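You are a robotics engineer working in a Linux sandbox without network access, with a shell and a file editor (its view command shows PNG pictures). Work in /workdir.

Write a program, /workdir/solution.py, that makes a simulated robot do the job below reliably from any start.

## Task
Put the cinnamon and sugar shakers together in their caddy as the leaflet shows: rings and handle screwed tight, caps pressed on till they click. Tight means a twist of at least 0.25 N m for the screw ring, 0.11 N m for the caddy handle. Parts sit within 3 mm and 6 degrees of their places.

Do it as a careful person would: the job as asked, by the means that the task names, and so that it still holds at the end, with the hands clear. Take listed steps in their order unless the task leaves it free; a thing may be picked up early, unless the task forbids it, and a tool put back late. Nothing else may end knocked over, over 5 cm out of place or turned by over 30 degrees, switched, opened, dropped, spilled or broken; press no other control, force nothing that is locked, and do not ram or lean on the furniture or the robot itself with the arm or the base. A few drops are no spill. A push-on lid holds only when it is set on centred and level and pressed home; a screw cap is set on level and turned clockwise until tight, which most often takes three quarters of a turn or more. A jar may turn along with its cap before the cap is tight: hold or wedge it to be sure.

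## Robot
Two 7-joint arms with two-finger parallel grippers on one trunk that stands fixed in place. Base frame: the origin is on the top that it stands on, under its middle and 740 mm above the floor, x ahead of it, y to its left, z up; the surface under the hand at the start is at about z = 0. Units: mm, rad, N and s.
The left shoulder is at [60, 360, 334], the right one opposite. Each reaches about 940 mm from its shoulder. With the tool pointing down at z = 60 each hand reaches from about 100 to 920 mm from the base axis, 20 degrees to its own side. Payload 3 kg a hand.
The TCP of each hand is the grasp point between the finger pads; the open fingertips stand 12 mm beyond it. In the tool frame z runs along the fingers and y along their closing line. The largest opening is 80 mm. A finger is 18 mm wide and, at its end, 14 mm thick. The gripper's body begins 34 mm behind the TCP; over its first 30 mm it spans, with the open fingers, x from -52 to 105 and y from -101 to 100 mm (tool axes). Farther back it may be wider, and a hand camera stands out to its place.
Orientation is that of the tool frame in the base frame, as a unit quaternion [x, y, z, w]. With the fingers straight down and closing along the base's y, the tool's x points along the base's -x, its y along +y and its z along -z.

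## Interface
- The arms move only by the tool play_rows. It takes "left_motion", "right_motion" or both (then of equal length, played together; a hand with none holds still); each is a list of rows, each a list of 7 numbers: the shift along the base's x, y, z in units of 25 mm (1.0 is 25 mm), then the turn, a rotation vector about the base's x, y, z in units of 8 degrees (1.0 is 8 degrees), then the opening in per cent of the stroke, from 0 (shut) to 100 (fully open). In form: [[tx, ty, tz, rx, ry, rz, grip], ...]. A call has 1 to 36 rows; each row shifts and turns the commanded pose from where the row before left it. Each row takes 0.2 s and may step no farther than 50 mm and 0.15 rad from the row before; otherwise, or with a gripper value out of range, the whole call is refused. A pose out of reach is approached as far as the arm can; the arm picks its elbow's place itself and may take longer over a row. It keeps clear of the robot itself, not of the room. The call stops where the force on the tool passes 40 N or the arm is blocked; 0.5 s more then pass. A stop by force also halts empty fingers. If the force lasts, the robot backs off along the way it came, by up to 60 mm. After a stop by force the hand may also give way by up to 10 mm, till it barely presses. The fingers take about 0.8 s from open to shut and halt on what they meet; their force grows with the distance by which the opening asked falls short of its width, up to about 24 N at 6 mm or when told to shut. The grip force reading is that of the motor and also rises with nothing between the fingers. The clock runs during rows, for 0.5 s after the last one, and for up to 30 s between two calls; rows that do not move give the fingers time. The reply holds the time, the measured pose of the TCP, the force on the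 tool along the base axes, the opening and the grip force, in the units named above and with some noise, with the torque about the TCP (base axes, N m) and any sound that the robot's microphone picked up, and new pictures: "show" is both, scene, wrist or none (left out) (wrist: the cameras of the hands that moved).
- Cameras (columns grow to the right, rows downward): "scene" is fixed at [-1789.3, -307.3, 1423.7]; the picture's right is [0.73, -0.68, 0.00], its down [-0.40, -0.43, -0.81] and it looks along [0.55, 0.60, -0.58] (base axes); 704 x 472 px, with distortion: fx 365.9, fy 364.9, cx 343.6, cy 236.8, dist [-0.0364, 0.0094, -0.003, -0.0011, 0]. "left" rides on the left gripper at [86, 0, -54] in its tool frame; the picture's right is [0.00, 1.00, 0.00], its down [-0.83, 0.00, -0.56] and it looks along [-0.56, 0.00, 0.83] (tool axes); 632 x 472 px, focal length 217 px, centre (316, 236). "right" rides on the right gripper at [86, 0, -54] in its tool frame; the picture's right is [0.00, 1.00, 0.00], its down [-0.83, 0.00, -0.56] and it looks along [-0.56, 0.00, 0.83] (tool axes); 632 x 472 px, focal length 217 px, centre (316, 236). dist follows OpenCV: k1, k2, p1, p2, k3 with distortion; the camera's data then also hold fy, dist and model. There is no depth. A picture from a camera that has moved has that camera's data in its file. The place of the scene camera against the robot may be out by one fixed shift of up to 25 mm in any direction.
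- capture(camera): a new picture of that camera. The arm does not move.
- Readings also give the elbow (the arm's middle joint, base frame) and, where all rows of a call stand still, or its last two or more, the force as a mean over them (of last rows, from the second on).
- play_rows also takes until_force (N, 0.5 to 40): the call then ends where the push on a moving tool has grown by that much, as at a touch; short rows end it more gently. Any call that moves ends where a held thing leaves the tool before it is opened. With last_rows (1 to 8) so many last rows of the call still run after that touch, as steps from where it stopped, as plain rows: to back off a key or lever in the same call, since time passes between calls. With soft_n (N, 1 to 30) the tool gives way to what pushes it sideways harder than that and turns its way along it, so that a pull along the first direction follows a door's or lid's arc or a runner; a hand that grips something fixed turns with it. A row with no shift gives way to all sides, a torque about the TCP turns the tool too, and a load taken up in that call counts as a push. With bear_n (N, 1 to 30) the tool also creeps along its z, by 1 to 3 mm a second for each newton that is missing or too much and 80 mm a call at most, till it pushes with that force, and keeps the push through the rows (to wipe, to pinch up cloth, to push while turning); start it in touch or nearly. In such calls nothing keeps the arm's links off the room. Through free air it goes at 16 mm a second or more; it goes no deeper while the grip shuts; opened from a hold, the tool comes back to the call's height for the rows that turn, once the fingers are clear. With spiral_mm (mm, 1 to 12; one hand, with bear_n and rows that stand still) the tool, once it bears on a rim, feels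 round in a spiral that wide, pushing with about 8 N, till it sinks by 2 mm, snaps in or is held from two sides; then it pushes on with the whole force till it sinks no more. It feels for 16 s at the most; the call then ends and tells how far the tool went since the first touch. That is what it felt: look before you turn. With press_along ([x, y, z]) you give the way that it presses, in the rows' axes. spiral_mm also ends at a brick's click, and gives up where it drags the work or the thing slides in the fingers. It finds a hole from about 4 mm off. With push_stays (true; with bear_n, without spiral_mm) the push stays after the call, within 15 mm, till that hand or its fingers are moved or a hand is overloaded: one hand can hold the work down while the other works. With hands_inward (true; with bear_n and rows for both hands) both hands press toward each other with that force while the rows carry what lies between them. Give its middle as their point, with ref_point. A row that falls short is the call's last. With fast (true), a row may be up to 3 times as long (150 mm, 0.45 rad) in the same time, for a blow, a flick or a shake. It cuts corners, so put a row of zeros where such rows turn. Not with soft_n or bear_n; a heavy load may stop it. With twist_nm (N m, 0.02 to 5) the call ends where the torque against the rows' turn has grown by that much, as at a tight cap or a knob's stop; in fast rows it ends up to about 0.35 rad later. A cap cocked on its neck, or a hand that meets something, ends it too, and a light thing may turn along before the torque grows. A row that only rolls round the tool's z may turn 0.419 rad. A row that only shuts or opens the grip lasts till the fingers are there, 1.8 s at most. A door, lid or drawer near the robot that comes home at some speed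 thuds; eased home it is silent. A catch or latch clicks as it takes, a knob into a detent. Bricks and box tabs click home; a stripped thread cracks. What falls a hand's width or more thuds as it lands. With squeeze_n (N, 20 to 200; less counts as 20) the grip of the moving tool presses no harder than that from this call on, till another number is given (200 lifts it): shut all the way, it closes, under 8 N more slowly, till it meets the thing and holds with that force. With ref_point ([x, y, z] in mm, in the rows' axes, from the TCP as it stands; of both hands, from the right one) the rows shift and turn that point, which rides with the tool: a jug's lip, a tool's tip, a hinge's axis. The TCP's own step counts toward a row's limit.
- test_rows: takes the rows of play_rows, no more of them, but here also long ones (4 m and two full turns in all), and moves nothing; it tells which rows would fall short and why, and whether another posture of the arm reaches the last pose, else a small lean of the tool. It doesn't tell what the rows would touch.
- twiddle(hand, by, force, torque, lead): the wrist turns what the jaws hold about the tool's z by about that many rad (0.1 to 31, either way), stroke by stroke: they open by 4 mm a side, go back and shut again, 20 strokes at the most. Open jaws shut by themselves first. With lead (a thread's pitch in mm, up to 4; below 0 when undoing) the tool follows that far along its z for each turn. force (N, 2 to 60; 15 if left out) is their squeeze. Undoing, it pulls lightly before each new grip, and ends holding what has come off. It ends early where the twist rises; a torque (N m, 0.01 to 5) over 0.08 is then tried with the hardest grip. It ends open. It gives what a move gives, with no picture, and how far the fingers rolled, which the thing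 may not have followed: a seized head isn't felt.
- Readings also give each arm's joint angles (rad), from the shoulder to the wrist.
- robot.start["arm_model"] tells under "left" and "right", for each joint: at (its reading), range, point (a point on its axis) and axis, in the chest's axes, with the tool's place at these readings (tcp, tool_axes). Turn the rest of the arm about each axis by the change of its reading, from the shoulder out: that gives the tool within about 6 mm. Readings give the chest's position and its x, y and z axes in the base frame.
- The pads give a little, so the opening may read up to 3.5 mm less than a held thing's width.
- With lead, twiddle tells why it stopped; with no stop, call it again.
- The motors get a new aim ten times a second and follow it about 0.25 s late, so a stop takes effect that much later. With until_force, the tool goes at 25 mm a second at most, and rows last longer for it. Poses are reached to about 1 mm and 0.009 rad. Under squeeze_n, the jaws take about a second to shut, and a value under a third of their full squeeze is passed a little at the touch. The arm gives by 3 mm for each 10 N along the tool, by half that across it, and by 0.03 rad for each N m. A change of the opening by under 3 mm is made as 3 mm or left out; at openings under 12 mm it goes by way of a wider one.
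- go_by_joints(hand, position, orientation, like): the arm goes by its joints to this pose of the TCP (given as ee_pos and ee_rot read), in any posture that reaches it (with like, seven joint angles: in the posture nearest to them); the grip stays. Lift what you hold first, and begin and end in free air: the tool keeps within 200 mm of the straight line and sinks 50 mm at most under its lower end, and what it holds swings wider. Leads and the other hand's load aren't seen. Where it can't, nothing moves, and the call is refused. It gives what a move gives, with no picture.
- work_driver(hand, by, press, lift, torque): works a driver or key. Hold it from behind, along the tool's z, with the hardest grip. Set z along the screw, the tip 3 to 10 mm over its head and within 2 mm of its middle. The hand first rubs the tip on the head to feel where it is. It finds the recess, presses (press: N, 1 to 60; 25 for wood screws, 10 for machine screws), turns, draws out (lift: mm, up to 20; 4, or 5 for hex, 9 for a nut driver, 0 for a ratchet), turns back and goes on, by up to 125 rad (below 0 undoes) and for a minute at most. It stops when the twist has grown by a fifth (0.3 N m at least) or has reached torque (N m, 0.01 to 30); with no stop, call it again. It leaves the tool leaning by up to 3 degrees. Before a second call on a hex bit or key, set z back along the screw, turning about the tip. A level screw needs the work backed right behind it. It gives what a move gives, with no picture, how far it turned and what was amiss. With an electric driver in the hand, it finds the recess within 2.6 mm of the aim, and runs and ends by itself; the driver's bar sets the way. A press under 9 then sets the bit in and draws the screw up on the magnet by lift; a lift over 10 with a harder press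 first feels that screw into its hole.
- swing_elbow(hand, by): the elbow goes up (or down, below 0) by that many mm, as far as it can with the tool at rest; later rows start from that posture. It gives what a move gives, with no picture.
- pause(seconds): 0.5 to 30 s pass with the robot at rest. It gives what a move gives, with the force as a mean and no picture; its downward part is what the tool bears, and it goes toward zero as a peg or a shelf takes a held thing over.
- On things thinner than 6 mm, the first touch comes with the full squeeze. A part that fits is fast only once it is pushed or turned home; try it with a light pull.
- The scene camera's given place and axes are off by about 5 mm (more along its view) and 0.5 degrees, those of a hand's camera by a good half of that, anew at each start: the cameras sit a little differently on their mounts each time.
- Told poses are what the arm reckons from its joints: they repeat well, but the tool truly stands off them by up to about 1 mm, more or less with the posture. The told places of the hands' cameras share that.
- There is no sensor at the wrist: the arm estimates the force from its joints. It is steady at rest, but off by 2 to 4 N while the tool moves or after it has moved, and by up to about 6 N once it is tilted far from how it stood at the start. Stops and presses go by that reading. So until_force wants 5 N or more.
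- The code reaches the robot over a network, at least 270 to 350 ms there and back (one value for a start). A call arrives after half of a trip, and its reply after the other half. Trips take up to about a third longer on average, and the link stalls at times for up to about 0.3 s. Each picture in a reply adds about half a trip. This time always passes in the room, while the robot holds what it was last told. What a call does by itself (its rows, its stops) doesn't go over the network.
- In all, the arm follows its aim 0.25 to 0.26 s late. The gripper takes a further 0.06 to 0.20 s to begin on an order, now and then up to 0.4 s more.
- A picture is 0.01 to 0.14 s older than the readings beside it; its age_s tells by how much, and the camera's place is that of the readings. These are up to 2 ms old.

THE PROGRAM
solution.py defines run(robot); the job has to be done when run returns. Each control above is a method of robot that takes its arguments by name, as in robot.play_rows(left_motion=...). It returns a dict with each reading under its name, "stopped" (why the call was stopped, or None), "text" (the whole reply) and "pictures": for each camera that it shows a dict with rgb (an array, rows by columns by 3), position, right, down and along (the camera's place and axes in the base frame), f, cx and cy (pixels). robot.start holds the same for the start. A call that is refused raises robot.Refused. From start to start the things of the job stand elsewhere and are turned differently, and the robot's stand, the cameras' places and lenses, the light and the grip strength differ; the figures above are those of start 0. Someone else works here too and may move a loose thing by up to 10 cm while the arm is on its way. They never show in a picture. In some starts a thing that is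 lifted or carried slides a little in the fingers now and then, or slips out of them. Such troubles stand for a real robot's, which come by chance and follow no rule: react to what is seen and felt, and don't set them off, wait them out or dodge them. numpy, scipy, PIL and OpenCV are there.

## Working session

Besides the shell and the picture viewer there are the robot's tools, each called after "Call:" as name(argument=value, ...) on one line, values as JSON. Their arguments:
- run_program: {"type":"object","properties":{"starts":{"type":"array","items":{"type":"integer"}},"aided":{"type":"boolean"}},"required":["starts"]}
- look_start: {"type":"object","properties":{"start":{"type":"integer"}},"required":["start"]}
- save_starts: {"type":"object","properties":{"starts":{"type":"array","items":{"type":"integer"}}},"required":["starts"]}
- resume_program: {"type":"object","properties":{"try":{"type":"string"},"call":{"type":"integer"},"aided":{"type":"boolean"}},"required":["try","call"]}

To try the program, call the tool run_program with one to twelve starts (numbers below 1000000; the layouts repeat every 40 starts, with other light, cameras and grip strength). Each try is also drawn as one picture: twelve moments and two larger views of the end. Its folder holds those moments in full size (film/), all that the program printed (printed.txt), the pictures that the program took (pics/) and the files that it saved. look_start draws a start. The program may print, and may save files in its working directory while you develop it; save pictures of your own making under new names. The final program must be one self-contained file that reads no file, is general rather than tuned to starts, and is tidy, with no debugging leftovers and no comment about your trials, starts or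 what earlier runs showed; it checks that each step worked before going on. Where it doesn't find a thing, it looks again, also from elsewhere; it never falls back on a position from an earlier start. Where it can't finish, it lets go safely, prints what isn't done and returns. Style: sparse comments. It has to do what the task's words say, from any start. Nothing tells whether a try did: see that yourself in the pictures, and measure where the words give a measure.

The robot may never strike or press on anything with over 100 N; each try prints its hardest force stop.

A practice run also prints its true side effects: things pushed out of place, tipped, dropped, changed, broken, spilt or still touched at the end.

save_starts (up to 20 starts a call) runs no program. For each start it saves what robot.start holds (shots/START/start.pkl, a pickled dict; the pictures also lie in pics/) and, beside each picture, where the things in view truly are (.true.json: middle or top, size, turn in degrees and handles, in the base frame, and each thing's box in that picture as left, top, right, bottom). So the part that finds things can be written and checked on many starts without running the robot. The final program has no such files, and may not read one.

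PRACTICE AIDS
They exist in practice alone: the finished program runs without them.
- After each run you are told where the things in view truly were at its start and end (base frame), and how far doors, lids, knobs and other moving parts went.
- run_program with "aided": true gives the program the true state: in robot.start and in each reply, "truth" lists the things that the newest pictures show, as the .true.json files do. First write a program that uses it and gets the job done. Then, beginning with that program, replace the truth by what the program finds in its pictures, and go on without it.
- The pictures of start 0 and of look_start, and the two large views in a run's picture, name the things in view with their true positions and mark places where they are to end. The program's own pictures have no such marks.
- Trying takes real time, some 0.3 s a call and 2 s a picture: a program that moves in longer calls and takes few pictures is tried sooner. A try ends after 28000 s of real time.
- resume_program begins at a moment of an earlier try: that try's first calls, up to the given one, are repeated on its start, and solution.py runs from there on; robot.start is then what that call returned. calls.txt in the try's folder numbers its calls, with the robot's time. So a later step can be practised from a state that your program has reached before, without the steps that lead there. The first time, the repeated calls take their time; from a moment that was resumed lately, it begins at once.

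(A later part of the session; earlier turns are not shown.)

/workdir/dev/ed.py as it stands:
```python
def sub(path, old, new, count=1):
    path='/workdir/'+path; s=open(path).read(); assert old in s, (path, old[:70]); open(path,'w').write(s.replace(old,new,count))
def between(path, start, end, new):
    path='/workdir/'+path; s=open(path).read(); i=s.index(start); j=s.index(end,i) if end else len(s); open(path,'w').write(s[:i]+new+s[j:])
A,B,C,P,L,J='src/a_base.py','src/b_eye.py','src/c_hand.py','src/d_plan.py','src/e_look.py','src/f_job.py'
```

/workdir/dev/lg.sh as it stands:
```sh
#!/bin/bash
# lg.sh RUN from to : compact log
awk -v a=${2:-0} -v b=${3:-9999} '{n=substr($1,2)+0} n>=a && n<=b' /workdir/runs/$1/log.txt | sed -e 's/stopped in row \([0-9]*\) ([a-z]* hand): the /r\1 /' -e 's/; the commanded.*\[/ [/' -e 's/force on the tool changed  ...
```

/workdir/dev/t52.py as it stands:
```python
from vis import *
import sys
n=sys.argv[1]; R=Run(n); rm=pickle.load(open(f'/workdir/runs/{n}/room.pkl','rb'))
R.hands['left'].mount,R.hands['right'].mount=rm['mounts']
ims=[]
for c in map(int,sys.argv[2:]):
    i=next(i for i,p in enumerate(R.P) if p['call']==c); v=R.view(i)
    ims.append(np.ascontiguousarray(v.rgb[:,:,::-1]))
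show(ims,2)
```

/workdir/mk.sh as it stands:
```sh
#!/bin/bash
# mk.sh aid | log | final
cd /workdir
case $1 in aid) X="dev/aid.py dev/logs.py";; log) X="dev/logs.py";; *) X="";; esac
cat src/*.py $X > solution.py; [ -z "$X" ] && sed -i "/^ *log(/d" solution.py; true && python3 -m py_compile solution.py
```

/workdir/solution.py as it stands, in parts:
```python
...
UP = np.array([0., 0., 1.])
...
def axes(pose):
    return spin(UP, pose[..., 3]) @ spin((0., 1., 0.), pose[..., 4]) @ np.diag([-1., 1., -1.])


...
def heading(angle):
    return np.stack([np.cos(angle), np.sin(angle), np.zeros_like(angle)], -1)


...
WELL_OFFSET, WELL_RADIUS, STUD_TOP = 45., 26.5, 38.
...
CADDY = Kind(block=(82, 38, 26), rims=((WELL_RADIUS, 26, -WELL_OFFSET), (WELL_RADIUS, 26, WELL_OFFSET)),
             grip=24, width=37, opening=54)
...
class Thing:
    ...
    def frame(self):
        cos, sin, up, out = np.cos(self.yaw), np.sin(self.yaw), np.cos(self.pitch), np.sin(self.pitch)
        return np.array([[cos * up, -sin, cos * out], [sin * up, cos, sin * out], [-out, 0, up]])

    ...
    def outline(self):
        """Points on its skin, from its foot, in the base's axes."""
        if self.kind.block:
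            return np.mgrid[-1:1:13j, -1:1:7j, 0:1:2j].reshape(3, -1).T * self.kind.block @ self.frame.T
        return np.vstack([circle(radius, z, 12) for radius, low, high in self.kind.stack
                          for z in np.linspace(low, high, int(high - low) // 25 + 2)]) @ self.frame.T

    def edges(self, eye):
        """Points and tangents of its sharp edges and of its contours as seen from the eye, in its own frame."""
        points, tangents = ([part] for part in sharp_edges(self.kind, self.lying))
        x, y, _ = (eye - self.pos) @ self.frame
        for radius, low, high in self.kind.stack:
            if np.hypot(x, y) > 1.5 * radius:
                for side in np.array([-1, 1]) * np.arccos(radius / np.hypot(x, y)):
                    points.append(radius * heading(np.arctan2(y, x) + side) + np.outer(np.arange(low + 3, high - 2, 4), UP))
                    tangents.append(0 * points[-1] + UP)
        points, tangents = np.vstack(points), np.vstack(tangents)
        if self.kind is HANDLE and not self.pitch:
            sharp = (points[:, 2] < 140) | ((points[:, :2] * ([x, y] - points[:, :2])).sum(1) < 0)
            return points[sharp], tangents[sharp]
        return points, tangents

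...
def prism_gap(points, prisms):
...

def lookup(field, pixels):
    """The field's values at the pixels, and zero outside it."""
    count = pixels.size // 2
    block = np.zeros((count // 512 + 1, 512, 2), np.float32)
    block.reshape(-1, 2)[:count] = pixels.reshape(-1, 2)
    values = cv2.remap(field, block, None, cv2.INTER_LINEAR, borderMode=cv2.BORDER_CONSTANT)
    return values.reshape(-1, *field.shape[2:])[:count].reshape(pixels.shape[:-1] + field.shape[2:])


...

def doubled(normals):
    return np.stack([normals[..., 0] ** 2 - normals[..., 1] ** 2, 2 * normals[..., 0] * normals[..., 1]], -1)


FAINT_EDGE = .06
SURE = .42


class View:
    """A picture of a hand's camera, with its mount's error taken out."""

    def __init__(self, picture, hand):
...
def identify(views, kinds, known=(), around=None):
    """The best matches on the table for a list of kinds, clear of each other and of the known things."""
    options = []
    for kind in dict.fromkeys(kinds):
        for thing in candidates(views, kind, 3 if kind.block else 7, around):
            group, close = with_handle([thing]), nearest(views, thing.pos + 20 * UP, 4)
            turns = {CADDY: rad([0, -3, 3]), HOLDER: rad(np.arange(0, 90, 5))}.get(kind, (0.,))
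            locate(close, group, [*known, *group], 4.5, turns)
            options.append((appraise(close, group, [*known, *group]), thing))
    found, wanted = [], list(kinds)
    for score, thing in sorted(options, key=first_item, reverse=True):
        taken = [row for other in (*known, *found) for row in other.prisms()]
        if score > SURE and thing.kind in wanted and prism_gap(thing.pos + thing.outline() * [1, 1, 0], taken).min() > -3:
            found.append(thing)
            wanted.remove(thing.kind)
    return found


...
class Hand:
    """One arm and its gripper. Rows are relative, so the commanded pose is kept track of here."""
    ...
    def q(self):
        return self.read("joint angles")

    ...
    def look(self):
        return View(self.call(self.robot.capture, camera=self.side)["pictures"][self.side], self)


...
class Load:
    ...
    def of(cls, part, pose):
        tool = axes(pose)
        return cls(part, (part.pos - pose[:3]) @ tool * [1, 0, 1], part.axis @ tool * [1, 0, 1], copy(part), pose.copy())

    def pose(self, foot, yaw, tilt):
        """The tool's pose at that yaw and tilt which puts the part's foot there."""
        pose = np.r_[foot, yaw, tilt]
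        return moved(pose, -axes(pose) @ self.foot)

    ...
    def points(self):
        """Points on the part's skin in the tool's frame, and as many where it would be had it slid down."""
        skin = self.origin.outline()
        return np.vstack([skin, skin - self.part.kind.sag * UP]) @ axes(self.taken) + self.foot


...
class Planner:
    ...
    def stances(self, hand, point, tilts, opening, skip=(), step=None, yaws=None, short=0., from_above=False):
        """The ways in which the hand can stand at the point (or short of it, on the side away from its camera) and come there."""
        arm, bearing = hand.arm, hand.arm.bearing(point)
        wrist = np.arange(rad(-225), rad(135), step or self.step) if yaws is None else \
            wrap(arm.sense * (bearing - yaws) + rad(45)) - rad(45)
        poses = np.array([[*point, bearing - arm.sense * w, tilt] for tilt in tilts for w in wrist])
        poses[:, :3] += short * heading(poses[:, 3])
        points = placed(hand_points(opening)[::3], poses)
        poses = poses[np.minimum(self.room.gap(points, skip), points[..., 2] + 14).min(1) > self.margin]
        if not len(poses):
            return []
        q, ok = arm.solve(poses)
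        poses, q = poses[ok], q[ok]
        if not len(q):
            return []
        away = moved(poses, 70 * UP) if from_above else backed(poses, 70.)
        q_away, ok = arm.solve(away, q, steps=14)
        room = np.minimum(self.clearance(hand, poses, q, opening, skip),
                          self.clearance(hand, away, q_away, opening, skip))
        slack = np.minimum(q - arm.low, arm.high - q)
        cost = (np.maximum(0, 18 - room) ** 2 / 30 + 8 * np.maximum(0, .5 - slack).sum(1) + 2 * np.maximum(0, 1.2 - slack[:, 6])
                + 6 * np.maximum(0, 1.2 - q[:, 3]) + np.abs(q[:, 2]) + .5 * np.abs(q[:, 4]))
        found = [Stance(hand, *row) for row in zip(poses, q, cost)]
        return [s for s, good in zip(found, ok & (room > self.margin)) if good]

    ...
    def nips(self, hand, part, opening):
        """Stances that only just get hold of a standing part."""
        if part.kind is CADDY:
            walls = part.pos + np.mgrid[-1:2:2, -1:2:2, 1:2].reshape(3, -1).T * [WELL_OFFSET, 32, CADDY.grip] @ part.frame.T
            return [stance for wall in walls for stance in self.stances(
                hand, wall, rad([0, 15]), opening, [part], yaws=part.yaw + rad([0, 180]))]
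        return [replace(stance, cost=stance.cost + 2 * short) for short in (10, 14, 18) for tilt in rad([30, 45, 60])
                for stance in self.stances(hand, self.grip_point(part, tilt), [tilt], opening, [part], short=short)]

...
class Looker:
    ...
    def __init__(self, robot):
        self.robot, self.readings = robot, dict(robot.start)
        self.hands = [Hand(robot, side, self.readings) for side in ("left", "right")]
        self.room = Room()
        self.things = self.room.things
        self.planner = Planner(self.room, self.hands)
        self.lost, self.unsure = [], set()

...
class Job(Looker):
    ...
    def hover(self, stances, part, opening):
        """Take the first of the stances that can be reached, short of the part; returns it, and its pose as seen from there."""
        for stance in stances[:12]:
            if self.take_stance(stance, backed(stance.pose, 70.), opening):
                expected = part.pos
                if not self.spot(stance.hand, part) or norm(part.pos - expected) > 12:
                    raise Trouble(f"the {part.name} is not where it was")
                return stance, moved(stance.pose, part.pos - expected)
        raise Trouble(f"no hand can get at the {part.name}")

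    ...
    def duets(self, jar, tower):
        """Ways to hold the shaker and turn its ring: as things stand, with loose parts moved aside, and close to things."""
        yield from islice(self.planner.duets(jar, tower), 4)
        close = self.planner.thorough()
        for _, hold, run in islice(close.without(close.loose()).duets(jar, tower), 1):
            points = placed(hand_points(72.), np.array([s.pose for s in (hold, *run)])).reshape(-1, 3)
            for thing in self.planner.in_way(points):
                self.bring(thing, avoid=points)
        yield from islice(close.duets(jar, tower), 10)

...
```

```bash
cd /workdir/dev && python3 - <<'E'
from ed import *
sub(A,'''                for side in np.array([-1, 1]) * np.arccos(radius / np.hypot(x, y)):
                    points.append(radius * heading(np.arctan2(y, x) + side) + np.outer(np.arange(low + 3, high - 2, 4), UP))
''','''                line = np.outer(np.arange(low + 3, high - 2, 4), UP)
                for side in np.array([-1, 1]) * np.arccos(radius / np.hypot(x, y)):
                    points.append(radius * heading(np.arctan2(y, x) + side) + line)
''')
sub(B,'''        if score > SURE and thing.kind in wanted and prism_gap(thing.pos + thing.outline() * [1, 1, 0], taken).min() > -3:
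''','''        footprint = thing.pos + thing.outline() * [1, 1, 0]
        if score > SURE and thing.kind in wanted and prism_gap(footprint, taken).min() > -3:
''')
sub(P,'''        tool = axes(pose)
        return cls(part, (part.pos - pose[:3]) @ tool * [1, 0, 1], part.axis @ tool * [1, 0, 1], copy(part), pose.copy())
''','''        centred = axes(pose) * [1, 0, 1]
        return cls(part, (part.pos - pose[:3]) @ centred, part.axis @ centred, copy(part), pose.copy())
''')
sub(P,'''"""The ways in which the hand can stand at the point (or short of it, on the side away from its camera) and come there."""''',
      '''"""The ways in which the hand can come to the point, or to a place that much short of it."""''')
sub(P,'''        cost = (np.maximum(0, 18 - room) ** 2 / 30 + 8 * np.maximum(0, .5 - slack).sum(1) + 2 * np.maximum(0, 1.2 - slack[:, 6])
                + 6 * np.maximum(0, 1.2 - q[:, 3]) + np.abs(q[:, 2]) + .5 * np.abs(q[:, 4]))
''','''        cost = (np.maximum(0, 18 - room) ** 2 / 30 + 8 * np.maximum(0, .5 - slack).sum(1)
                + 2 * np.maximum(0, 1.2 - slack[:, 6]) + 6 * np.maximum(0, 1.2 - q[:, 3])
                + np.abs(q[:, 2]) + .5 * np.abs(q[:, 4]))
''')
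sub(P,'''            walls = part.pos + np.mgrid[-1:2:2, -1:2:2, 1:2].reshape(3, -1).T * [WELL_OFFSET, 32, CADDY.grip] @ part.frame.T
            return [stance for wall in walls for stance in self.stances(
''','''            walls = np.mgrid[-1:2:2, -1:2:2, 1:2].reshape(3, -1).T * [WELL_OFFSET, 32, CADDY.grip]
            return [stance for wall in part.pos + walls @ part.frame.T for stance in self.stances(
''')
sub(J,'''"""Take the first of the stances that can be reached, short of the part; returns it, and its pose as seen from there."""''',
      '''"""Hover before the first stance that can be reached; returns it, and its pose put right by a look."""''')
sub(J,'''"""Ways to hold the shaker and turn its ring: as things stand, with loose parts moved aside, and close to things."""''',
      '''"""Ways to hold the shaker and turn its ring: as things stand, then with loose parts moved aside."""''')
sub(L,'''        self.robot, self.readings = robot, dict(robot.start)
        self.hands = [Hand(robot, side, self.readings) for side in ("left", "right")]
''','''        readings = dict(robot.start)
        self.hands = [Hand(robot, side, readings) for side in ("left", "right")]
''')
sub(B,'''def doubled(normals):
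    return np.stack([normals[..., 0] ** 2 - normals[..., 1] ** 2, 2 * normals[..., 0] * normals[..., 1]], -1)


FAINT_EDGE = .06
SURE = .42
''','''def doubled(normals):
    return np.stack([normals[..., 0] ** 2 - normals[..., 1] ** 2, 2 * normals[..., 0] * normals[..., 1]], -1)
''')
sub(B,'''seeing

def lookup''','''seeing

FAINT_EDGE = .06
SURE = .42


def lookup''')
E
cd .. && ./mk.sh final && python3 dev/lint.py; awk 'length>120' solution.py; ./mk.sh log
```

```text
locate unused local {'score'}
```

Call:
run_program(starts=[299,300,301,302,303,304,305,306,307,308,310,311])

```text
start 299: the program ran to its end; ended at 1194 s after 565 calls; force stops 0; side effects: none; picture: runs/068_start299/film.png
truly, at the start (base frame, mm): shaker caddy middle [293.0, -18.0, 19.0], turned -100.0 degrees; cinnamon shaker middle [115.0, -64.0, 41.0], turned 0.0 degrees; gold sieve middle [111.0, 87.0, 12.0], turned -175.0 degrees; sugar shaker middle [326.0, 120.0, 41.0], turned 16.0 degrees; silver sieve middle [271.0, -152.0, 12.0], turned -77.0 degrees; screw ring middle [177.0, -153.0, 7.0], turned -114.0 degrees; brown cap middle [376.0, -219.0, 8.0], turned -148.0 degrees; screw ring middle [293.0, 336.0, 7.0], turned -2.0 degrees; white cap middle [429.0, 243.0, 8.0], turned -96.0 degrees; caddy handle middle [287.0, 247.0, 77.0], turned 126.0 degrees; leaflet middle [582.0, -29.0, 133.0], turned -88.0 degrees; candied cherry middle [373.0, -496.0, 14.0], turned 20.0 degrees; candied orange middle [374.0, -563.0, 12.0], turned -15.0 degrees; fruit dish middle [317.0, -530.0, 6.0], turned -90.0 degrees; candied orange middle [261.0, -497.0, 12.0], turned 18.0 degrees; candied pumpkin strip middle [319.0, -562.0, 11.0], turned 9.0 degrees
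truly, at the end (base frame, mm): shaker caddy middle [342.0, -17.0, 19.0], turned -46.0 degrees; cinnamon shaker middle [311.0, 15.0, 49.0], turned 160.0 degrees; sugar shaker middle [372.0, -49.0, 49.0], turned 171.0 degrees; screw ring middle [311.0, 15.0, 86.0], turned -103.0 degrees; brown cap middle [311.0, 15.0, 103.0], turned -148.0 degrees; screw ring middle [372.0, -49.0, 86.0], turned -110.0 degrees; white cap middle [373.0, -49.0, 103.0], turned -116.0 degrees; caddy handle middle [342.0, -17.0, 98.0], turned 4.0 degrees; leaflet middle [623.0, -780.0, 133.0], turned -90.0 degrees
Trying again with the handle: it slipped out of the fingers
The shakers stand assembled in their caddy.

start 300: the program ran to its end; ended at 1075 s after 471 calls; force stops 0; side effects: none; picture: runs/068_start300/film.png
truly, at the start (base frame, mm): shaker caddy middle [290.0, -72.0, 19.0], turned -101.0 degrees; gold sieve middle [229.0, 61.0, 12.0], turned -164.0 degrees; sugar shaker middle [64.0, 234.0, 41.0], turned 55.0 degrees; silver sieve middle [171.0, -232.0, 12.0], turned 65.0 degrees; screw ring middle [161.0, -100.0, 7.0], turned 117.0 degrees; brown cap middle [397.0, -108.0, 8.0], turned -61.0 degrees; white cap middle [260.0, 374.0, 8.0], turned -49.0 degrees; caddy handle middle [284.0, 278.0, 77.0], turned 60.0 degrees; leaflet middle [555.0, 89.0, 133.0], turned -88.0 degrees; candied orange middle [374.0, -563.0, 12.0], turned -15.0 degrees; fruit dish middle [317.0, -530.0, 6.0], turned -90.0 degrees; candied pumpkin strip middle [319.0, -562.0, 11.0], turned 9.0 degrees; candied orange middle [261.0, -497.0, 12.0], turned 18.0 degrees; candied fig middle [257.0, -561.0, 18.0], turned -15.0 degrees
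truly, at the end (base frame, mm): shaker caddy middle [320.0, -57.0, 19.0], turned -108.0 degrees; cinnamon shaker middle [334.0, -15.0, 49.0], turned -112.0 degrees; sugar shaker middle [307.0, -98.0, 49.0], turned 111.0 degrees; screw ring middle [334.0, -15.0, 86.0], turned 114.0 degrees; brown cap middle [334.0, -15.0, 103.0], turned -38.0 degrees; screw ring middle [307.0, -98.0, 86.0], turned -50.0 degrees; white cap middle [307.0, -99.0, 103.0], turned -152.0 degrees; caddy handle middle [320.0, -57.0, 98.0], turned 93.0 degrees; leaflet middle [623.0, -780.0, 133.0], turned -90.0 degrees
The shakers stand assembled in their caddy.

start 301: the program ran to its end; ended at 996 s after 452 calls; force stops 0; side effects: none; picture: runs/068_start301/film.png
truly, at the start (base frame, mm): shaker caddy middle [321.0, 175.0, 19.0], turned -154.0 degrees; cinnamon shaker middle [256.0, 25.0, 41.0], turned -124.0 degrees; gold sieve middle [232.0, -113.0, 12.0], turned -105.0 degrees; sugar shaker middle [73.0, 108.0, 41.0], turned -129.0 degrees; silver sieve middle [358.0, -308.0, 12.0], turned 6.0 degrees; screw ring middle [322.0, -131.0, 7.0], turned -8.0 degrees; brown cap middle [172.0, -23.0, 8.0], turned 38.0 degrees; white cap middle [457.0, 297.0, 8.0], turned -100.0 degrees; caddy handle middle [225.0, 331.0, 77.0], turned 66.0 degrees; leaflet middle [554.0, -33.0, 133.0], turned -88.0 degrees; handle holder middle [225.0, 331.0, 15.0], turned -114.0 degrees
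truly, at the end (base frame, mm): shaker caddy middle [361.0, 60.0, 19.0], turned -82.0 degrees; cinnamon shaker middle [355.0, 104.0, 49.0], turned 48.0 degrees; sugar shaker middle [366.0, 15.0, 49.0], turned 10.0 degrees; screw ring middle [366.0, 15.0, 86.0], turned -1.0 degrees; brown cap middle [355.0, 104.0, 103.0], turned 22.0 degrees; screw ring middle [355.0, 104.0, 86.0], turned 105.0 degrees; white cap middle [366.0, 16.0, 103.0], turned -110.0 degrees; caddy handle middle [361.0, 60.0, 98.0], turned 30.0 degrees; leaflet middle [573.0, -730.0, 133.0], turned -90.0 degrees
The shakers stand assembled in their caddy.

start 302: the program ran to its end; ended at 1223 s after 539 calls; force stops 0; side effects: none; picture: runs/068_start302/film.png
truly, at the start (base frame, mm): shaker caddy middle [153.0, -39.0, 19.0], turned 52.0 degrees; cinnamon shaker middle [305.0, -422.0, 41.0], turned -65.0 degrees; sugar shaker middle [343.0, 95.0, 41.0], turned 53.0 degrees; silver sieve middle [164.0, -212.0, 12.0], turned 175.0 degrees; brown cap middle [278.0, -144.0, 8.0], turned -73.0 degrees; screw ring middle [233.0, 129.0, 7.0], turned -63.0 degrees; white cap middle [361.0, 12.0, 8.0], turned -69.0 degrees; caddy handle middle [261.0, 224.0, 77.0], turned 94.0 degrees; leaflet middle [532.0, -74.0, 133.0], turned -93.0 degrees; candied orange middle [324.0, -613.0, 12.0], turned -15.0 degrees; fruit dish middle [267.0, -580.0, 6.0], turned -90.0 degrees
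truly, at the end (base frame, mm): shaker caddy middle [281.0, -101.0, 19.0], turned 61.0 degrees; cinnamon shaker middle [260.0, -141.0, 49.0], turned 176.0 degrees; sugar shaker middle [302.0, -63.0, 49.0], turned -139.0 degrees; screw ring middle [260.0, -141.0, 86.0], turned -119.0 degrees; brown cap middle [260.0, -140.0, 103.0], turned -68.0 degrees; screw ring middle [302.0, -63.0, 86.0], turned -83.0 degrees; white cap middle [303.0, -63.0, 103.0], turned -78.0 degrees; caddy handle middle [281.0, -101.0, 98.0], turned -72.0 degrees; leaflet middle [573.0, -830.0, 133.0], turned -90.0 degrees
Trying again with the handle: it slipped out of the fingers
The shakers stand assembled in their caddy.

start 303: the program ran to its end; ended at 985 s after 454 calls; force stops 0; side effects: none; picture: runs/068_start303/film.png
truly, at the start (base frame, mm): shaker caddy middle [210.0, -57.0, 19.0], turned -146.0 degrees; cinnamon shaker middle [334.0, -412.0, 41.0], turned -84.0 degrees; gold sieve middle [144.0, -183.0, 12.0], turned -31.0 degrees; sugar shaker middle [431.0, -79.0, 41.0], turned 19.0 degrees; silver sieve middle [327.0, -197.0, 12.0], turned 142.0 degrees; screw ring middle [336.0, -322.0, 7.0], turned 53.0 degrees; brown cap middle [401.0, -399.0, 8.0], turned -89.0 degrees; screw ring middle [359.0, 60.0, 7.0], turned -79.0 degrees; caddy handle middle [362.0, 142.0, 77.0], turned 86.0 degrees; candied cherry middle [373.0, -595.0, 14.0], turned 20.0 degrees; candied cherry middle [317.0, -598.0, 14.0], turned -1.0 degrees; leaflet middle [596.0, -163.0, 133.0], turned -88.0 degrees; candied orange middle [374.0, -663.0, 12.0], turned -15.0 degrees; fruit dish middle [317.0, -630.0, 6.0], turned -90.0 degrees; candied pumpkin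 strip middle [319.0, -662.0, 11.0], turned 9.0 degrees; candied orange middle [261.0, -597.0, 12.0], turned 18.0 degrees
truly, at the end (base frame, mm): shaker caddy middle [303.0, -80.0, 19.0], turned -130.0 degrees; cinnamon shaker middle [331.0, -47.0, 49.0], turned 147.0 degrees; sugar shaker middle [276.0, -115.0, 49.0], turned -158.0 degrees; screw ring middle [331.0, -47.0, 86.0], turned 50.0 degrees; brown cap middle [331.0, -47.0, 103.0], turned -40.0 degrees; screw ring middle [276.0, -115.0, 86.0], turned -68.0 degrees; white cap middle [276.0, -115.0, 103.0], turned 138.0 degrees; caddy handle middle [303.0, -80.0, 98.0], turned 52.0 degrees; leaflet middle [623.0, -880.0, 133.0], turned -90.0 degrees; candied orange middle [374.0, -663.0, 12.0], turned -15.0 degrees; candied pumpkin strip middle [319.0, -662.0, 11.0], turned 9.0 degrees; candied cherry middle [373.0, -595.0, 14.0], turned 20.0 degrees
The shakers stand assembled in their caddy.

start 304: the program ran to its end; ended at 1073 s after 469 calls; force stops 0; side effects: none; picture: runs/068_start304/film.png
truly, at the start (base frame, mm): shaker caddy middle [330.0, 45.0, 19.0], turned -173.0 degrees; cinnamon shaker middle [249.0, -191.0, 41.0], turned 174.0 degrees; gold sieve middle [210.0, 212.0, 12.0], turned 127.0 degrees; sugar shaker middle [289.0, 163.0, 41.0], turned 8.0 degrees; silver sieve middle [189.0, -21.0, 12.0], turned 43.0 degrees; brown cap middle [336.0, -217.0, 8.0], turned 45.0 degrees; screw ring middle [336.0, -65.0, 7.0], turned 60.0 degrees; white cap middle [489.0, 207.0, 8.0], turned -2.0 degrees; caddy handle middle [302.0, 259.0, 77.0], turned 103.0 degrees; leaflet middle [590.0, -52.0, 133.0], turned -96.0 degrees; handle holder middle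 [302.0, 259.0, 15.0], turned -77.0 degrees
truly, at the end (base frame, mm): shaker caddy middle [395.0, 41.0, 19.0], turned 91.0 degrees; cinnamon shaker middle [395.0, -3.0, 49.0], turned 13.0 degrees; sugar shaker middle [394.0, 86.0, 49.0], turned 174.0 degrees; silver sieve middle [393.0, 86.0, 95.0], turned -107.0 degrees; screw ring middle [395.0, -3.0, 86.0], turned 158.0 degrees; brown cap middle [395.0, -2.0, 103.0], turned 58.0 degrees; screw ring middle [394.0, 86.0, 86.0], turned 101.0 degrees; white cap middle [393.0, 86.0, 103.0], turned -5.0 degrees; caddy handle middle [395.0, 41.0, 98.0], turned 144.0 degrees; leaflet middle [623.0, -780.0, 133.0], turned -90.0 degrees
The shakers stand assembled in their caddy.

start 305: the program ran to its end; ended at 1042 s after 450 calls; force stops 0; side effects: none; picture: runs/068_start305/film.png
truly, at the start (base frame, mm): shaker caddy middle [298.0, 11.0, 19.0], turned -100.0 degrees; gold sieve middle [131.0, 5.0, 12.0], turned 39.0 degrees; silver sieve middle [93.0, -131.0, 12.0], turned -108.0 degrees; screw ring middle [419.0, 18.0, 7.0], turned 31.0 degrees; brown cap middle [184.0, 198.0, 8.0], turned 82.0 degrees; screw ring middle [401.0, 169.0, 7.0], turned -22.0 degrees; white cap middle [366.0, 290.0, 8.0], turned 24.0 degrees; caddy handle middle [286.0, 298.0, 77.0], turned 54.0 degrees; leaflet middle [581.0, 29.0, 133.0], turned -90.0 degrees; handle holder middle [286.0, 298.0, 15.0], turned -126.0 degrees
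truly, at the end (base frame, mm): shaker caddy middle [294.0, 6.0, 19.0], turned -107.0 degrees; cinnamon shaker middle [306.0, 47.0, 49.0], turned 2.0 degrees; sugar shaker middle [280.0, -36.0, 49.0], turned 17.0 degrees; screw ring middle [306.0, 47.0, 86.0], turned 30.0 degrees; brown cap middle [306.0, 47.0, 103.0], turned 46.0 degrees; screw ring middle [280.0, -36.0, 86.0], turned -73.0 degrees; white cap middle [280.0, -36.0, 103.0], turned -30.0 degrees; caddy handle middle [294.0, 6.0, 98.0], turned 94.0 degrees; leaflet middle [623.0, -730.0, 133.0], turned -90.0 degrees
Trying again with the silver sieve: the jaws missed the silver sieve and stand 0 mm apart
The shakers stand assembled in their caddy.

start 306: the program ran to its end; ended at 1159 s after 508 calls; force stops 0; side effects: none; picture: runs/068_start306/film.png
truly, at the start (base frame, mm): shaker caddy middle [86.0, 143.0, 19.0], turned 103.0 degrees; cinnamon shaker middle [260.0, 122.0, 41.0], turned -108.0 degrees; gold sieve middle [438.0, 510.0, 12.0], turned 30.0 degrees; sugar shaker middle [399.0, 589.0, 41.0], turned -177.0 degrees; silver sieve middle [285.0, 230.0, 12.0], turned 143.0 degrees; screw ring middle [270.0, 424.0, 7.0], turned -20.0 degrees; brown cap middle [316.0, -12.0, 8.0], turned 84.0 degrees; screw ring middle [438.0, 320.0, 7.0], turned 172.0 degrees; white cap middle [288.0, 325.0, 8.0], turned 144.0 degrees; caddy handle middle [324.0, 622.0, 77.0], turned 108.0 degrees; leaflet middle [599.0, 288.0, 133.0], turned -90.0 degrees; handle holder middle [324.0, 622.0, 15.0], turned -72.0 degrees
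truly, at the end (base frame, mm): shaker caddy middle [396.0, -38.0, 19.0], turned -35.0 degrees; cinnamon shaker middle [360.0, -13.0, 49.0], turned -68.0 degrees; sugar shaker middle [431.0, -63.0, 49.0], turned -150.0 degrees; screw ring middle [360.0, -13.0, 86.0], turned 158.0 degrees; brown cap middle [361.0, -13.0, 103.0], turned -42.0 degrees; screw ring middle [431.0, -63.0, 86.0], turned 14.0 degrees; white cap middle [431.0, -63.0, 103.0], turned -25.0 degrees; caddy handle middle [396.0, -38.0, 98.0], turned -140.0 degrees; candied orange middle [318.0, -764.0, 12.0], turned 21.0 degrees; paper crown middle [302.0, -875.0, 20.0], turned -90.0 degrees; fruit dish middle [317.0, -730.0, 6.0], turned -90.0 degrees; handle holder middle [324.0, 622.0, 15.0], turned -72.0 degrees
Trying again with the silver sieve: it slipped out of the fingers
Trying again with the first ring: it slipped out of the fingers
The shakers stand assembled in their caddy.

start 307: the program ran to its end; ended at 1451 s after 631 calls; force stops 2, the hardest at 48 N; side effects: none; picture: runs/068_start307/film.png
truly, at the start (base frame, mm): shaker caddy middle [165.0, 62.0, 19.0], turned 0.0 degrees; cinnamon shaker middle [343.0, -133.0, 41.0], turned -20.0 degrees; gold sieve middle [356.0, 323.0, 12.0], turned 9.0 degrees; sugar shaker middle [154.0, 172.0, 41.0], turned -171.0 degrees; silver sieve middle [202.0, -170.0, 12.0], turned -69.0 degrees; screw ring middle [330.0, 45.0, 7.0], turned 43.0 degrees; brown cap middle [74.0, -79.0, 8.0], turned 166.0 degrees; screw ring middle [330.0, 236.0, 7.0], turned -26.0 degrees; white cap middle [351.0, 148.0, 8.0], turned 94.0 degrees; caddy handle middle [231.0, 243.0, 77.0], turned 71.0 degrees; leaflet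 middle [529.0, 161.0, 133.0], turned -89.0 degrees; handle holder middle [231.0, 243.0, 15.0], turned -109.0 degrees
truly, at the end (base frame, mm): shaker caddy middle [398.0, -224.0, 19.0], turned -163.0 degrees; cinnamon shaker middle [442.0, -212.0, 49.0], turned 162.0 degrees; sugar shaker middle [356.0, -237.0, 49.0], turned 68.0 degrees; screw ring middle [442.0, -212.0, 86.0], turned 26.0 degrees; brown cap middle [442.0, -213.0, 103.0], turned -165.0 degrees; screw ring middle [356.0, -237.0, 86.0], turned -90.0 degrees; white cap middle [356.0, -237.0, 103.0], turned 65.0 degrees; caddy handle middle [398.0, -224.0, 98.0], turned -13.0 degrees; leaflet middle [573.0, -730.0, 133.0], turned -90.0 degrees
Trying again with the silver sieve: it slipped out of the fingers
Trying again with the handle: it finds no seat on the caddy
The shakers stand assembled in their caddy.

start 308: the program ran to its end; ended at 1407 s after 773 calls; force stops 0; side effects: none; picture: runs/068_start308/film.png
truly, at the start (base frame, mm): shaker caddy middle [272.0, -111.0, 19.0], turned -90.0 degrees; cinnamon shaker middle [423.0, -287.0, 41.0], turned 124.0 degrees; gold sieve middle [292.0, -284.0, 12.0], turned 130.0 degrees; sugar shaker middle [469.0, 217.0, 41.0], turned 122.0 degrees; silver sieve middle [145.0, -205.0, 12.0], turned 51.0 degrees; screw ring middle [446.0, -424.0, 7.0], turned 59.0 degrees; brown cap middle [351.0, -191.0, 8.0], turned -176.0 degrees; screw ring middle [333.0, 119.0, 7.0], turned 38.0 degrees; white cap middle [113.0, 50.0, 8.0], turned -21.0 degrees; caddy handle middle [183.0, 202.0, 77.0], turned 66.0 degrees; leaflet middle [589.0, -116.0, 133.0], turned -85.0 degrees; candied cherry middle [373.0, -595.0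, 14.0], turned 20.0 degrees; candied cherry middle [317.0, -598.0, 14.0], turned -1.0 degrees; candied orange middle [261.0, -597.0, 12.0], turned 18.0 degrees; fruit dish middle [317.0, -630.0, 6.0], turned -90.0 degrees; candied orange middle [374.0, -663.0, 12.0], turned -15.0 degrees
truly, at the end (base frame, mm): shaker caddy middle [339.0, -20.0, 19.0], turned -47.0 degrees; cinnamon shaker middle [308.0, 13.0, 49.0], turned -58.0 degrees; sugar shaker middle [371.0, -52.0, 49.0], turned -72.0 degrees; silver sieve middle [370.0, -52.0, 95.0], turned 166.0 degrees; screw ring middle [308.0, 13.0, 86.0], turned 111.0 degrees; brown cap middle [308.0, 13.0, 103.0], turned -175.0 degrees; screw ring middle [371.0, -52.0, 86.0], turned 16.0 degrees; white cap middle [370.0, -52.0, 103.0], turned -6.0 degrees; caddy handle middle [339.0, -20.0, 98.0], turned 63.0 degrees; leaflet middle [623.0, -880.0, 133.0], turned -90.0 degrees; candied orange middle [374.0, -663.0, 12.0], turned -15.0 degrees; candied pumpkin strip middle [319.0, -662.0, 11.0], turned 9.0 degrees; candied cherry middle [373.0, -595.0, 14.0], turned 20.0 degrees
The shakers stand assembled in their caddy.

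start 310: the program ran to its end; ended at 1115 s after 505 calls; force stops 0; side effects: none; picture: runs/068_start310/film.png
truly, at the start (base frame, mm): shaker caddy middle [191.0, -6.0, 19.0], turned -141.0 degrees; cinnamon shaker middle [405.0, -319.0, 41.0], turned -8.0 degrees; gold sieve middle [198.0, 198.0, 12.0], turned 9.0 degrees; sugar shaker middle [73.0, 135.0, 41.0], turned -79.0 degrees; silver sieve middle [418.0, -30.0, 12.0], turned 111.0 degrees; screw ring middle [302.0, -152.0, 7.0], turned -129.0 degrees; brown cap middle [426.0, -119.0, 8.0], turned -101.0 degrees; screw ring middle [341.0, -4.0, 7.0], turned 91.0 degrees; white cap middle [288.0, 120.0, 8.0], turned 124.0 degrees; caddy handle middle [419.0, 235.0, 77.0], turned 74.0 degrees; leaflet middle [596.0, -77.0, 133.0], turned -93.0 degrees; handle holder middle [419.0, 235.0, 15.0], turned -106.0 degrees
truly, at the end (base frame, mm): shaker caddy middle [319.0, 0.0, 19.0], turned -142.0 degrees; cinnamon shaker middle [353.0, 27.0, 49.0], turned -173.0 degrees; gold sieve middle [353.0, 27.0, 95.0], turned 150.0 degrees; sugar shaker middle [284.0, -29.0, 49.0], turned -55.0 degrees; silver sieve middle [284.0, -28.0, 95.0], turned -61.0 degrees; screw ring middle [353.0, 27.0, 86.0], turned -116.0 degrees; brown cap middle [353.0, 27.0, 103.0], turned -83.0 degrees; screw ring middle [284.0, -29.0, 86.0], turned -3.0 degrees; white cap middle [284.0, -28.0, 103.0], turned 110.0 degrees; caddy handle middle [319.0, 0.0, 98.0], turned 70.0 degrees; leaflet middle [623.0, -780.0, 133.0], turned -90.0 degrees
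The shakers stand assembled in their caddy.

start 311: the program ran to its end; ended at 1031 s after 442 calls; force stops 0; side effects: none; picture: runs/068_start311/film.png
truly, at the start (base frame, mm): shaker caddy middle [368.0, 363.0, 19.0], turned -143.0 degrees; cinnamon shaker middle [262.0, 612.0, 41.0], turned -152.0 degrees; gold sieve middle [165.0, 720.0, 12.0], turned -119.0 degrees; sugar shaker middle [382.0, 617.0, 41.0], turned -71.0 degrees; silver sieve middle [315.0, 512.0, 12.0], turned 82.0 degrees; screw ring middle [395.0, 156.0, 7.0], turned 21.0 degrees; screw ring middle [129.0, 501.0, 7.0], turned -179.0 degrees; white cap middle [272.0, 694.0, 8.0], turned 142.0 degrees; caddy handle middle [377.0, 742.0, 77.0], turned 66.0 degrees; candied cherry middle [373.0, 4.0, 14.0], turned 20.0 degrees; candied orange middle [374.0, -63.0, 12.0], turned -15.0 degrees; candied cherry middle [317.0, 1.0, 14.0], turned -1.0 degrees; candied pumpkin strip middle [319.0, -62.0, 11.0], turned 9.0 degrees; fruit dish middle [317.0, -30.0, 6.0], turned -90.0 degrees; handle holder middle [377.0, 742.0, 15.0], turned -114.0 degrees; leaflet middle [623.0, -280.0, 133.0], turned -90.0 degrees
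truly, at the end (base frame, mm): shaker caddy middle [379.0, 183.0, 19.0], turned -89.0 degrees; cinnamon shaker middle [379.0, 227.0, 49.0], turned -49.0 degrees; sugar shaker middle [380.0, 139.0, 49.0], turned 28.0 degrees; screw ring middle [379.0, 227.0, 86.0], turned 19.0 degrees; brown cap middle [379.0, 227.0, 103.0], turned -17.0 degrees; screw ring middle [380.0, 139.0, 86.0], turned 71.0 degrees; white cap middle [381.0, 139.0, 103.0], turned 42.0 degrees; caddy handle middle [379.0, 183.0, 98.0], turned -20.0 degrees; handle holder middle [377.0, 742.0, 15.0], turned -114.0 degrees; paper crown middle [302.0, -675.0, 20.0], turned -90.0 degrees
The shakers stand assembled in their caddy.
```

```bash
cd /workdir && cp -r src dev/src_068; grep -n "passed its limit\|PRINT\|BRING handle\|DELIVER caddy" runs/068_start307/log.txt | cut -c1-190; n=$(grep "BRING handle" runs/068_start307/log.txt | head -1 | sed 's/\[\([0-9]*\)\].*/\1/'); dev/lg.sh 068_start307 $n 9999 120 | grep -v "touch\|pinpoint?\|seek\|TAKE_ST" | awk '/ tap /{printf "%s%s,%s%s ", $3,$4,$5,substr($NF,1,1); next}{print}' | cut -c1-900 | head -70
```

```text
55:[89] DELIVER caddy left:[ 400. -220.   24.] y-250 t0 caddy 
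109:[170] PRINT Trying again with the silver sieve: it slipped out of the fingers
271:[419] BRING handle handle
283:[438]    play_rows right [407.2, -217.3, 215.8] [0.7, -3.6, 2.2] stopped in row 5 (right hand): the force on the tool passed its limit at 48 N (the readings are from after the []
324:[466]    play_rows right [403.8, -217.0, 214.1] [1.2, -4.9, -2.6] stopped in row 5 (right hand): the force on the tool passed its limit at 47 N (the readings are from after the []
400:[522] PRINT Trying again with the handle: it finds no seat on the caddy
540:[629] PRINT The shakers stand assembled in their caddy.
[419] pinpoint white cap 0.65 [ 358.07 -234.98 96. ]
[419] BRING handle handle
[427] GRASP handle right:[232. 242. 114.] y14 t45
[428] pinpoint handle 0.76 [232.75 241.87 5. ]
[431] DELIVER handle right:[ 401. -221. 138.] y37 t45 handle 
[435] load handle 0.0 [0. 0.]
[435] pinpoint caddy 0.58 [ 400.79 -221.65 0. ]
[437] SLIP_OVER_STUD handle 
[438] play_rows right [407.2, -217.3, 215.8] [0.7, -3.6, 2.2] r5 force on the tool passed its limit at 48 N (the reading
[11.0.],TrueT [13.0.],TrueT [15.0.],TrueT [17.0.],TrueT [19.0.],TrueT [21.0.],TrueT [23.0.],TrueT [25.0.],TrueT [27.0.],TrueT [29.0.],TrueT [31.0.],TrueT [463] load handle 0.17 [ 0.02 -0.01]
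[463] pinpoint caddy 0.52 [ 399.83 -220.2 0. ]
[465] SLIP_OVER_STUD handle 
[466] play_rows right [403.8, -217.0, 214.1] [1.2, -4.9, -2.6] r5 force on the tool passed its limit at 47 N (the readin
[11.0.],TrueT [13.0.],TrueT [15.0.],TrueT [17.0.],TrueT [19.0.],TrueT [21.0.],TrueT [23.0.],TrueT [25.0.],TrueT [27.0.],TrueT [29.0.],TrueT [31.0.],FalseF [29.0.],TrueT [10.0.],TrueT [8.0.],FalseF [10.0.],FalseF [12.0.],FalseF [14.0.],FalseF [16.0.],FalseF [18.0.],FalseF [20.0.],FalseF [22.0.],FalseF [24.0.],FalseF [26.0.],FalseF [28.0.],FalseF [30.0.],FalseF [32.0.],FalseF [522] load handle 0.11 [0. 0.01]
[522] pinpoint caddy 0.41 [ 400.1 -220.23 -0. ]
[522] FOLLOW caddy 
[522] pinpoint caddy 0.38 [ 399.58 -217.69 0. ]
[522] PRINT Trying again with the handle: it finds no seat on the caddy
[522] RECOVER
[522] PUT_BACK 
[526] SLIP_OVER_STUD handle 
[11.0.],FalseF [9.0.],FalseF [7.0.],FalseF [5.0.],FalseF [3.0.],FalseF [1.0.],FalseF [-1.0.],FalseF [-3.0.],FalseF [-5.0.],FalseF [-7.0.],FalseF [-9.0.],FalseF [-11.0.],FalseF [553] FOLLOW handle 
[553] pinpoint handle 0.46 [180.59 114.44 5.82]
[553] OVERLOOK [ 399.83 -220.2 13. ]
[561] FOLLOW caddy [ 399.83 -220.2 13. ] 
[561] pinpoint caddy 0.57 [ 399.64 -220.96 0. ]
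[569] GRASP handle right:[285. 129. 32.] y188 t0
[570] pinpoint handle 0.26 [188.54 116.5 5.82]
[570] FOLLOW handle 
[575] GRASP handle right:[287. 112. 14.] y183 t0
[576] FOLLOW handle 
[576] pinpoint handle 0.64 [178.84 106.47 6.27]
[579] DELIVER handle right:[ 399. -220. 139.] y112 t86 handle 
[582] load handle 0.63 [ 0.02 -1.05]
[584] SLIP_OVER_STUD handle 
[11.0.],TrueT [13.0.],TrueT [15.0.],FalseF [13.0.],TrueT [-6.0.],FalseF [-4.0.],TrueT [596] chord 17
[4.50.,]F [604] pinpoint handle 0.73 [ 398.5 -222.25 30. ]
[604] SCREW_HANDLE handle
[609] pinpoint handle 0.7 [ 398.77 -223.39 30. ]
[612] twiddle [ 398.7 -223.6 157.3] [ 0. -0.21 0.42 2.82 0.15 0.53 1.74] 42.6 ['stops so far: 2, the hardest at 48 N', '
[613] twiddle right [398.6, -223.1, 156.0] [-0.8, -2.0, 1.2] the twist at the wrist rose to the torque asked for []
[613] twiddle [ 398.6 -223.1 156. ] [ 0.35 -0.19 0.03 2.83 -0.01 0.52 -0.95] 42.6 ['stops so far: 2, the hardest at 48 N
[617] more 0.06 [-4.3 -4.3 13.5]
[618] more 0.07 [-3. -5.1 13.2]
[619] more 0.22000000000000003 [-4.4 -4.4 13.5]
[620] more 0.58 [-1.8 -3.3 11.9]
[621] released 0.59
[625] more 0.84 [-3.3 -3.4 14.7]
[626] released 0.6599999999999999
[629] pinpoint handle 0.72 [ 398.68 -225.01 25.5 ]
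[629] PRINT The shakers stand assembled in their caddy.
[631] cpu 122.33389870500001 MB 271
```

```bash
cd /workdir && n=$(grep "BRING handle" runs/068_start308/log.txt | head -1 | sed 's/\[\([0-9]*\)\].*/\1/'); dev/lg.sh 068_start308 $n 9999 120 | grep -v "touch\|pinpoint?\|seek\|TAKE_ST" | sed -e 's/^\[[0-9]*\] tap \[ *\([-0-9.]*\) *\([-0-9.]*\) *\] \(.\).*/@\1,\2\3/' | awk '/^@/{printf "%s ", substr($0,2); next}{print}' | cut -c1-700 | head -50; for d in runs/06[5-8]_*; do echo -n "$(grep -c ' tap ' $d/log.txt) "; done
```

```text
[599] pinpoint white cap 0.72 [373.9 -49.28 96. ]
[599] BRING handle handle
[604] GRASP handle right:[183. 202. 114.] y-12 t45
[605] pinpoint handle 0.75 [183.81 201.47 5. ]
[608] DELIVER handle right:[339. -19. 138.] y-9 t45 handle 
[611] load handle 0.0 [0. 0.]
[611] pinpoint caddy 0.75 [339.04 -19.74 0. ]
[613] SLIP_OVER_STUD handle 
11.,0.F 9.,0.T -10.,0.T -12.,0.T -14.,0.F -12.,0.F -10.,0.T [627] chord 19
-0.5,0.F [635] pinpoint handle 0.61 [340. -20.32 30. ]
[635] SCREW_HANDLE handle
[640] pinpoint handle 0.66 [339.31 -19.45 30. ]
[643] twiddle [338.8 -19.8 157.3] [ 0.52 0. 0.36 2.6 -0. 0.55 1.68] 44.0 ['fingers rolled: 18.151', 'strokes: 7']
[644] twiddle right [338.8, -20.1, 154.9] [0.4, 0.7, 0.6] the twist at the wrist rose to the torque asked for []
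[644] twiddle [338.8 -20.1 154.9] [ 0.47 0.01 0.41 2.59 0.01 0.55 -1.94] 44.0 ['fingers rolled: 6.789', 'strokes: 5', 's
[648] more 0.24 [-3.6 -1.9 14.1]
[649] more 0.25 [-4. -2. 15.9]
[650] more 0.16999999999999998 [-4.3 -1.9 12.7]
[651] more 0.13999999999999999 [-3. -2.3 12.2]
[652] more 0.09999999999999999 [-3.6 -1.6 11.5]
[653] released 0.2
[657] more 0.32 [-3.4 -0.2 13.1]
[658] released 0.41000000000000003
[662] more 0.38 [-3. -0.9 11.7]
[663] released 0.38
[666] pinpoint handle 0.7 [338.98 -19.38 25.5 ]
[666] PRINT The shakers stand assembled in their caddy.
[669] cpu 59.408656017 MB 275
5 5 7 7 6 6 8 6 7 7 13 5 9 7 6 7 6 5 6 10 8 6 6 6 6 7 9 7 7 13 8 6 9 30 7 6 5 7 56 8 8 5 
```

```bash
cd /workdir && grep -n "BRING\|RUN_DOWN\|TIGHTEN\|PRESS\|released" runs/068_start308/log.txt | sed 's/^[0-9]*://' | cut -c1-40 | tr '\n' ';' ; echo; grep " turn " runs/068_start308/log.txt | head -8; grep -A4 TIGHTEN runs/068_start308/log.txt | cut -c1-100;  cd dev; python3 t52.py 068_start307 428 435 463 522
```

```text
[55] BRING caddy caddy;[78] BRING cinnamon shaker cinnamon shak;[96] BRING sugar shaker sugar shaker;[117] BRING gold sieve gold sieve;[138] BRING silver sieve silver sieve;[156] BRING first ring first ring;[177] RUN_DOWN first ring;[203] BRING second ring second ring;[221] RUN_DOWN second ring;[266] TIGHTEN first ring;[467] released [0.22 0.27];[471] released [0.02 0.01];[475] released [0.02 0.  ];[479] released [ 0.   -0.01];[487] released [0.21 0.2 ];[495] released [0.32 0.34];[504] released [0.37 0.29];[510] TIGHTEN second ring;[529] released [0.54 0.6 ];[535] BRING brown cap brown cap;[553] PRESS brown cap;[565] BRING white cap white cap;[586] PRESS white cap;[599] BRING handle handle;[653] released 0.2;[658] released 0.41000000000000003;[663] released 0.38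;
[460] turn 8.4 [-0.17 -0.05] True
[470] turn 15.0 [0.04 0.  ] False
[474] turn 15.0 [ 0.04 -0.14] False
[478] turn 15.0 [ 0.16 -0.03] False
[482] turn 3.1 [-0.13  0.  ] True
[490] turn 1.3 [ 0.   -0.21] True
[498] turn 0.8 [ 0.02 -0.15] True
[524] turn 4.7 [-0.02  0.04] True
[266] TIGHTEN first ring
[266] TAKE_STANCE left:[301.   4.  60.] y-130 t83  
[271] TAKE_STANCE right:[305.   9.  96.] y71 t60    left:[301.   4.  60.] y-130 t83
[272] REFUSED go_by_joints it found no way there; nothing moved
[273] REFUSED go_by_joints it found no way there; nothing moved
--
[510] TIGHTEN second ring
[510] TAKE_STANCE left:[371. -54.  60.] y-127 t83  
[515] TAKE_STANCE right:[374. -49.  96.] y45 t45    left:[371. -54.  60.] y-127 t83
[524]    play_rows right [373.8, -48.9, 96.3] [0.1, -0.5, 1.9] stopped in row 6 (right hand): the to
[524] turn 4.7 [-0.02  0.04] True
```

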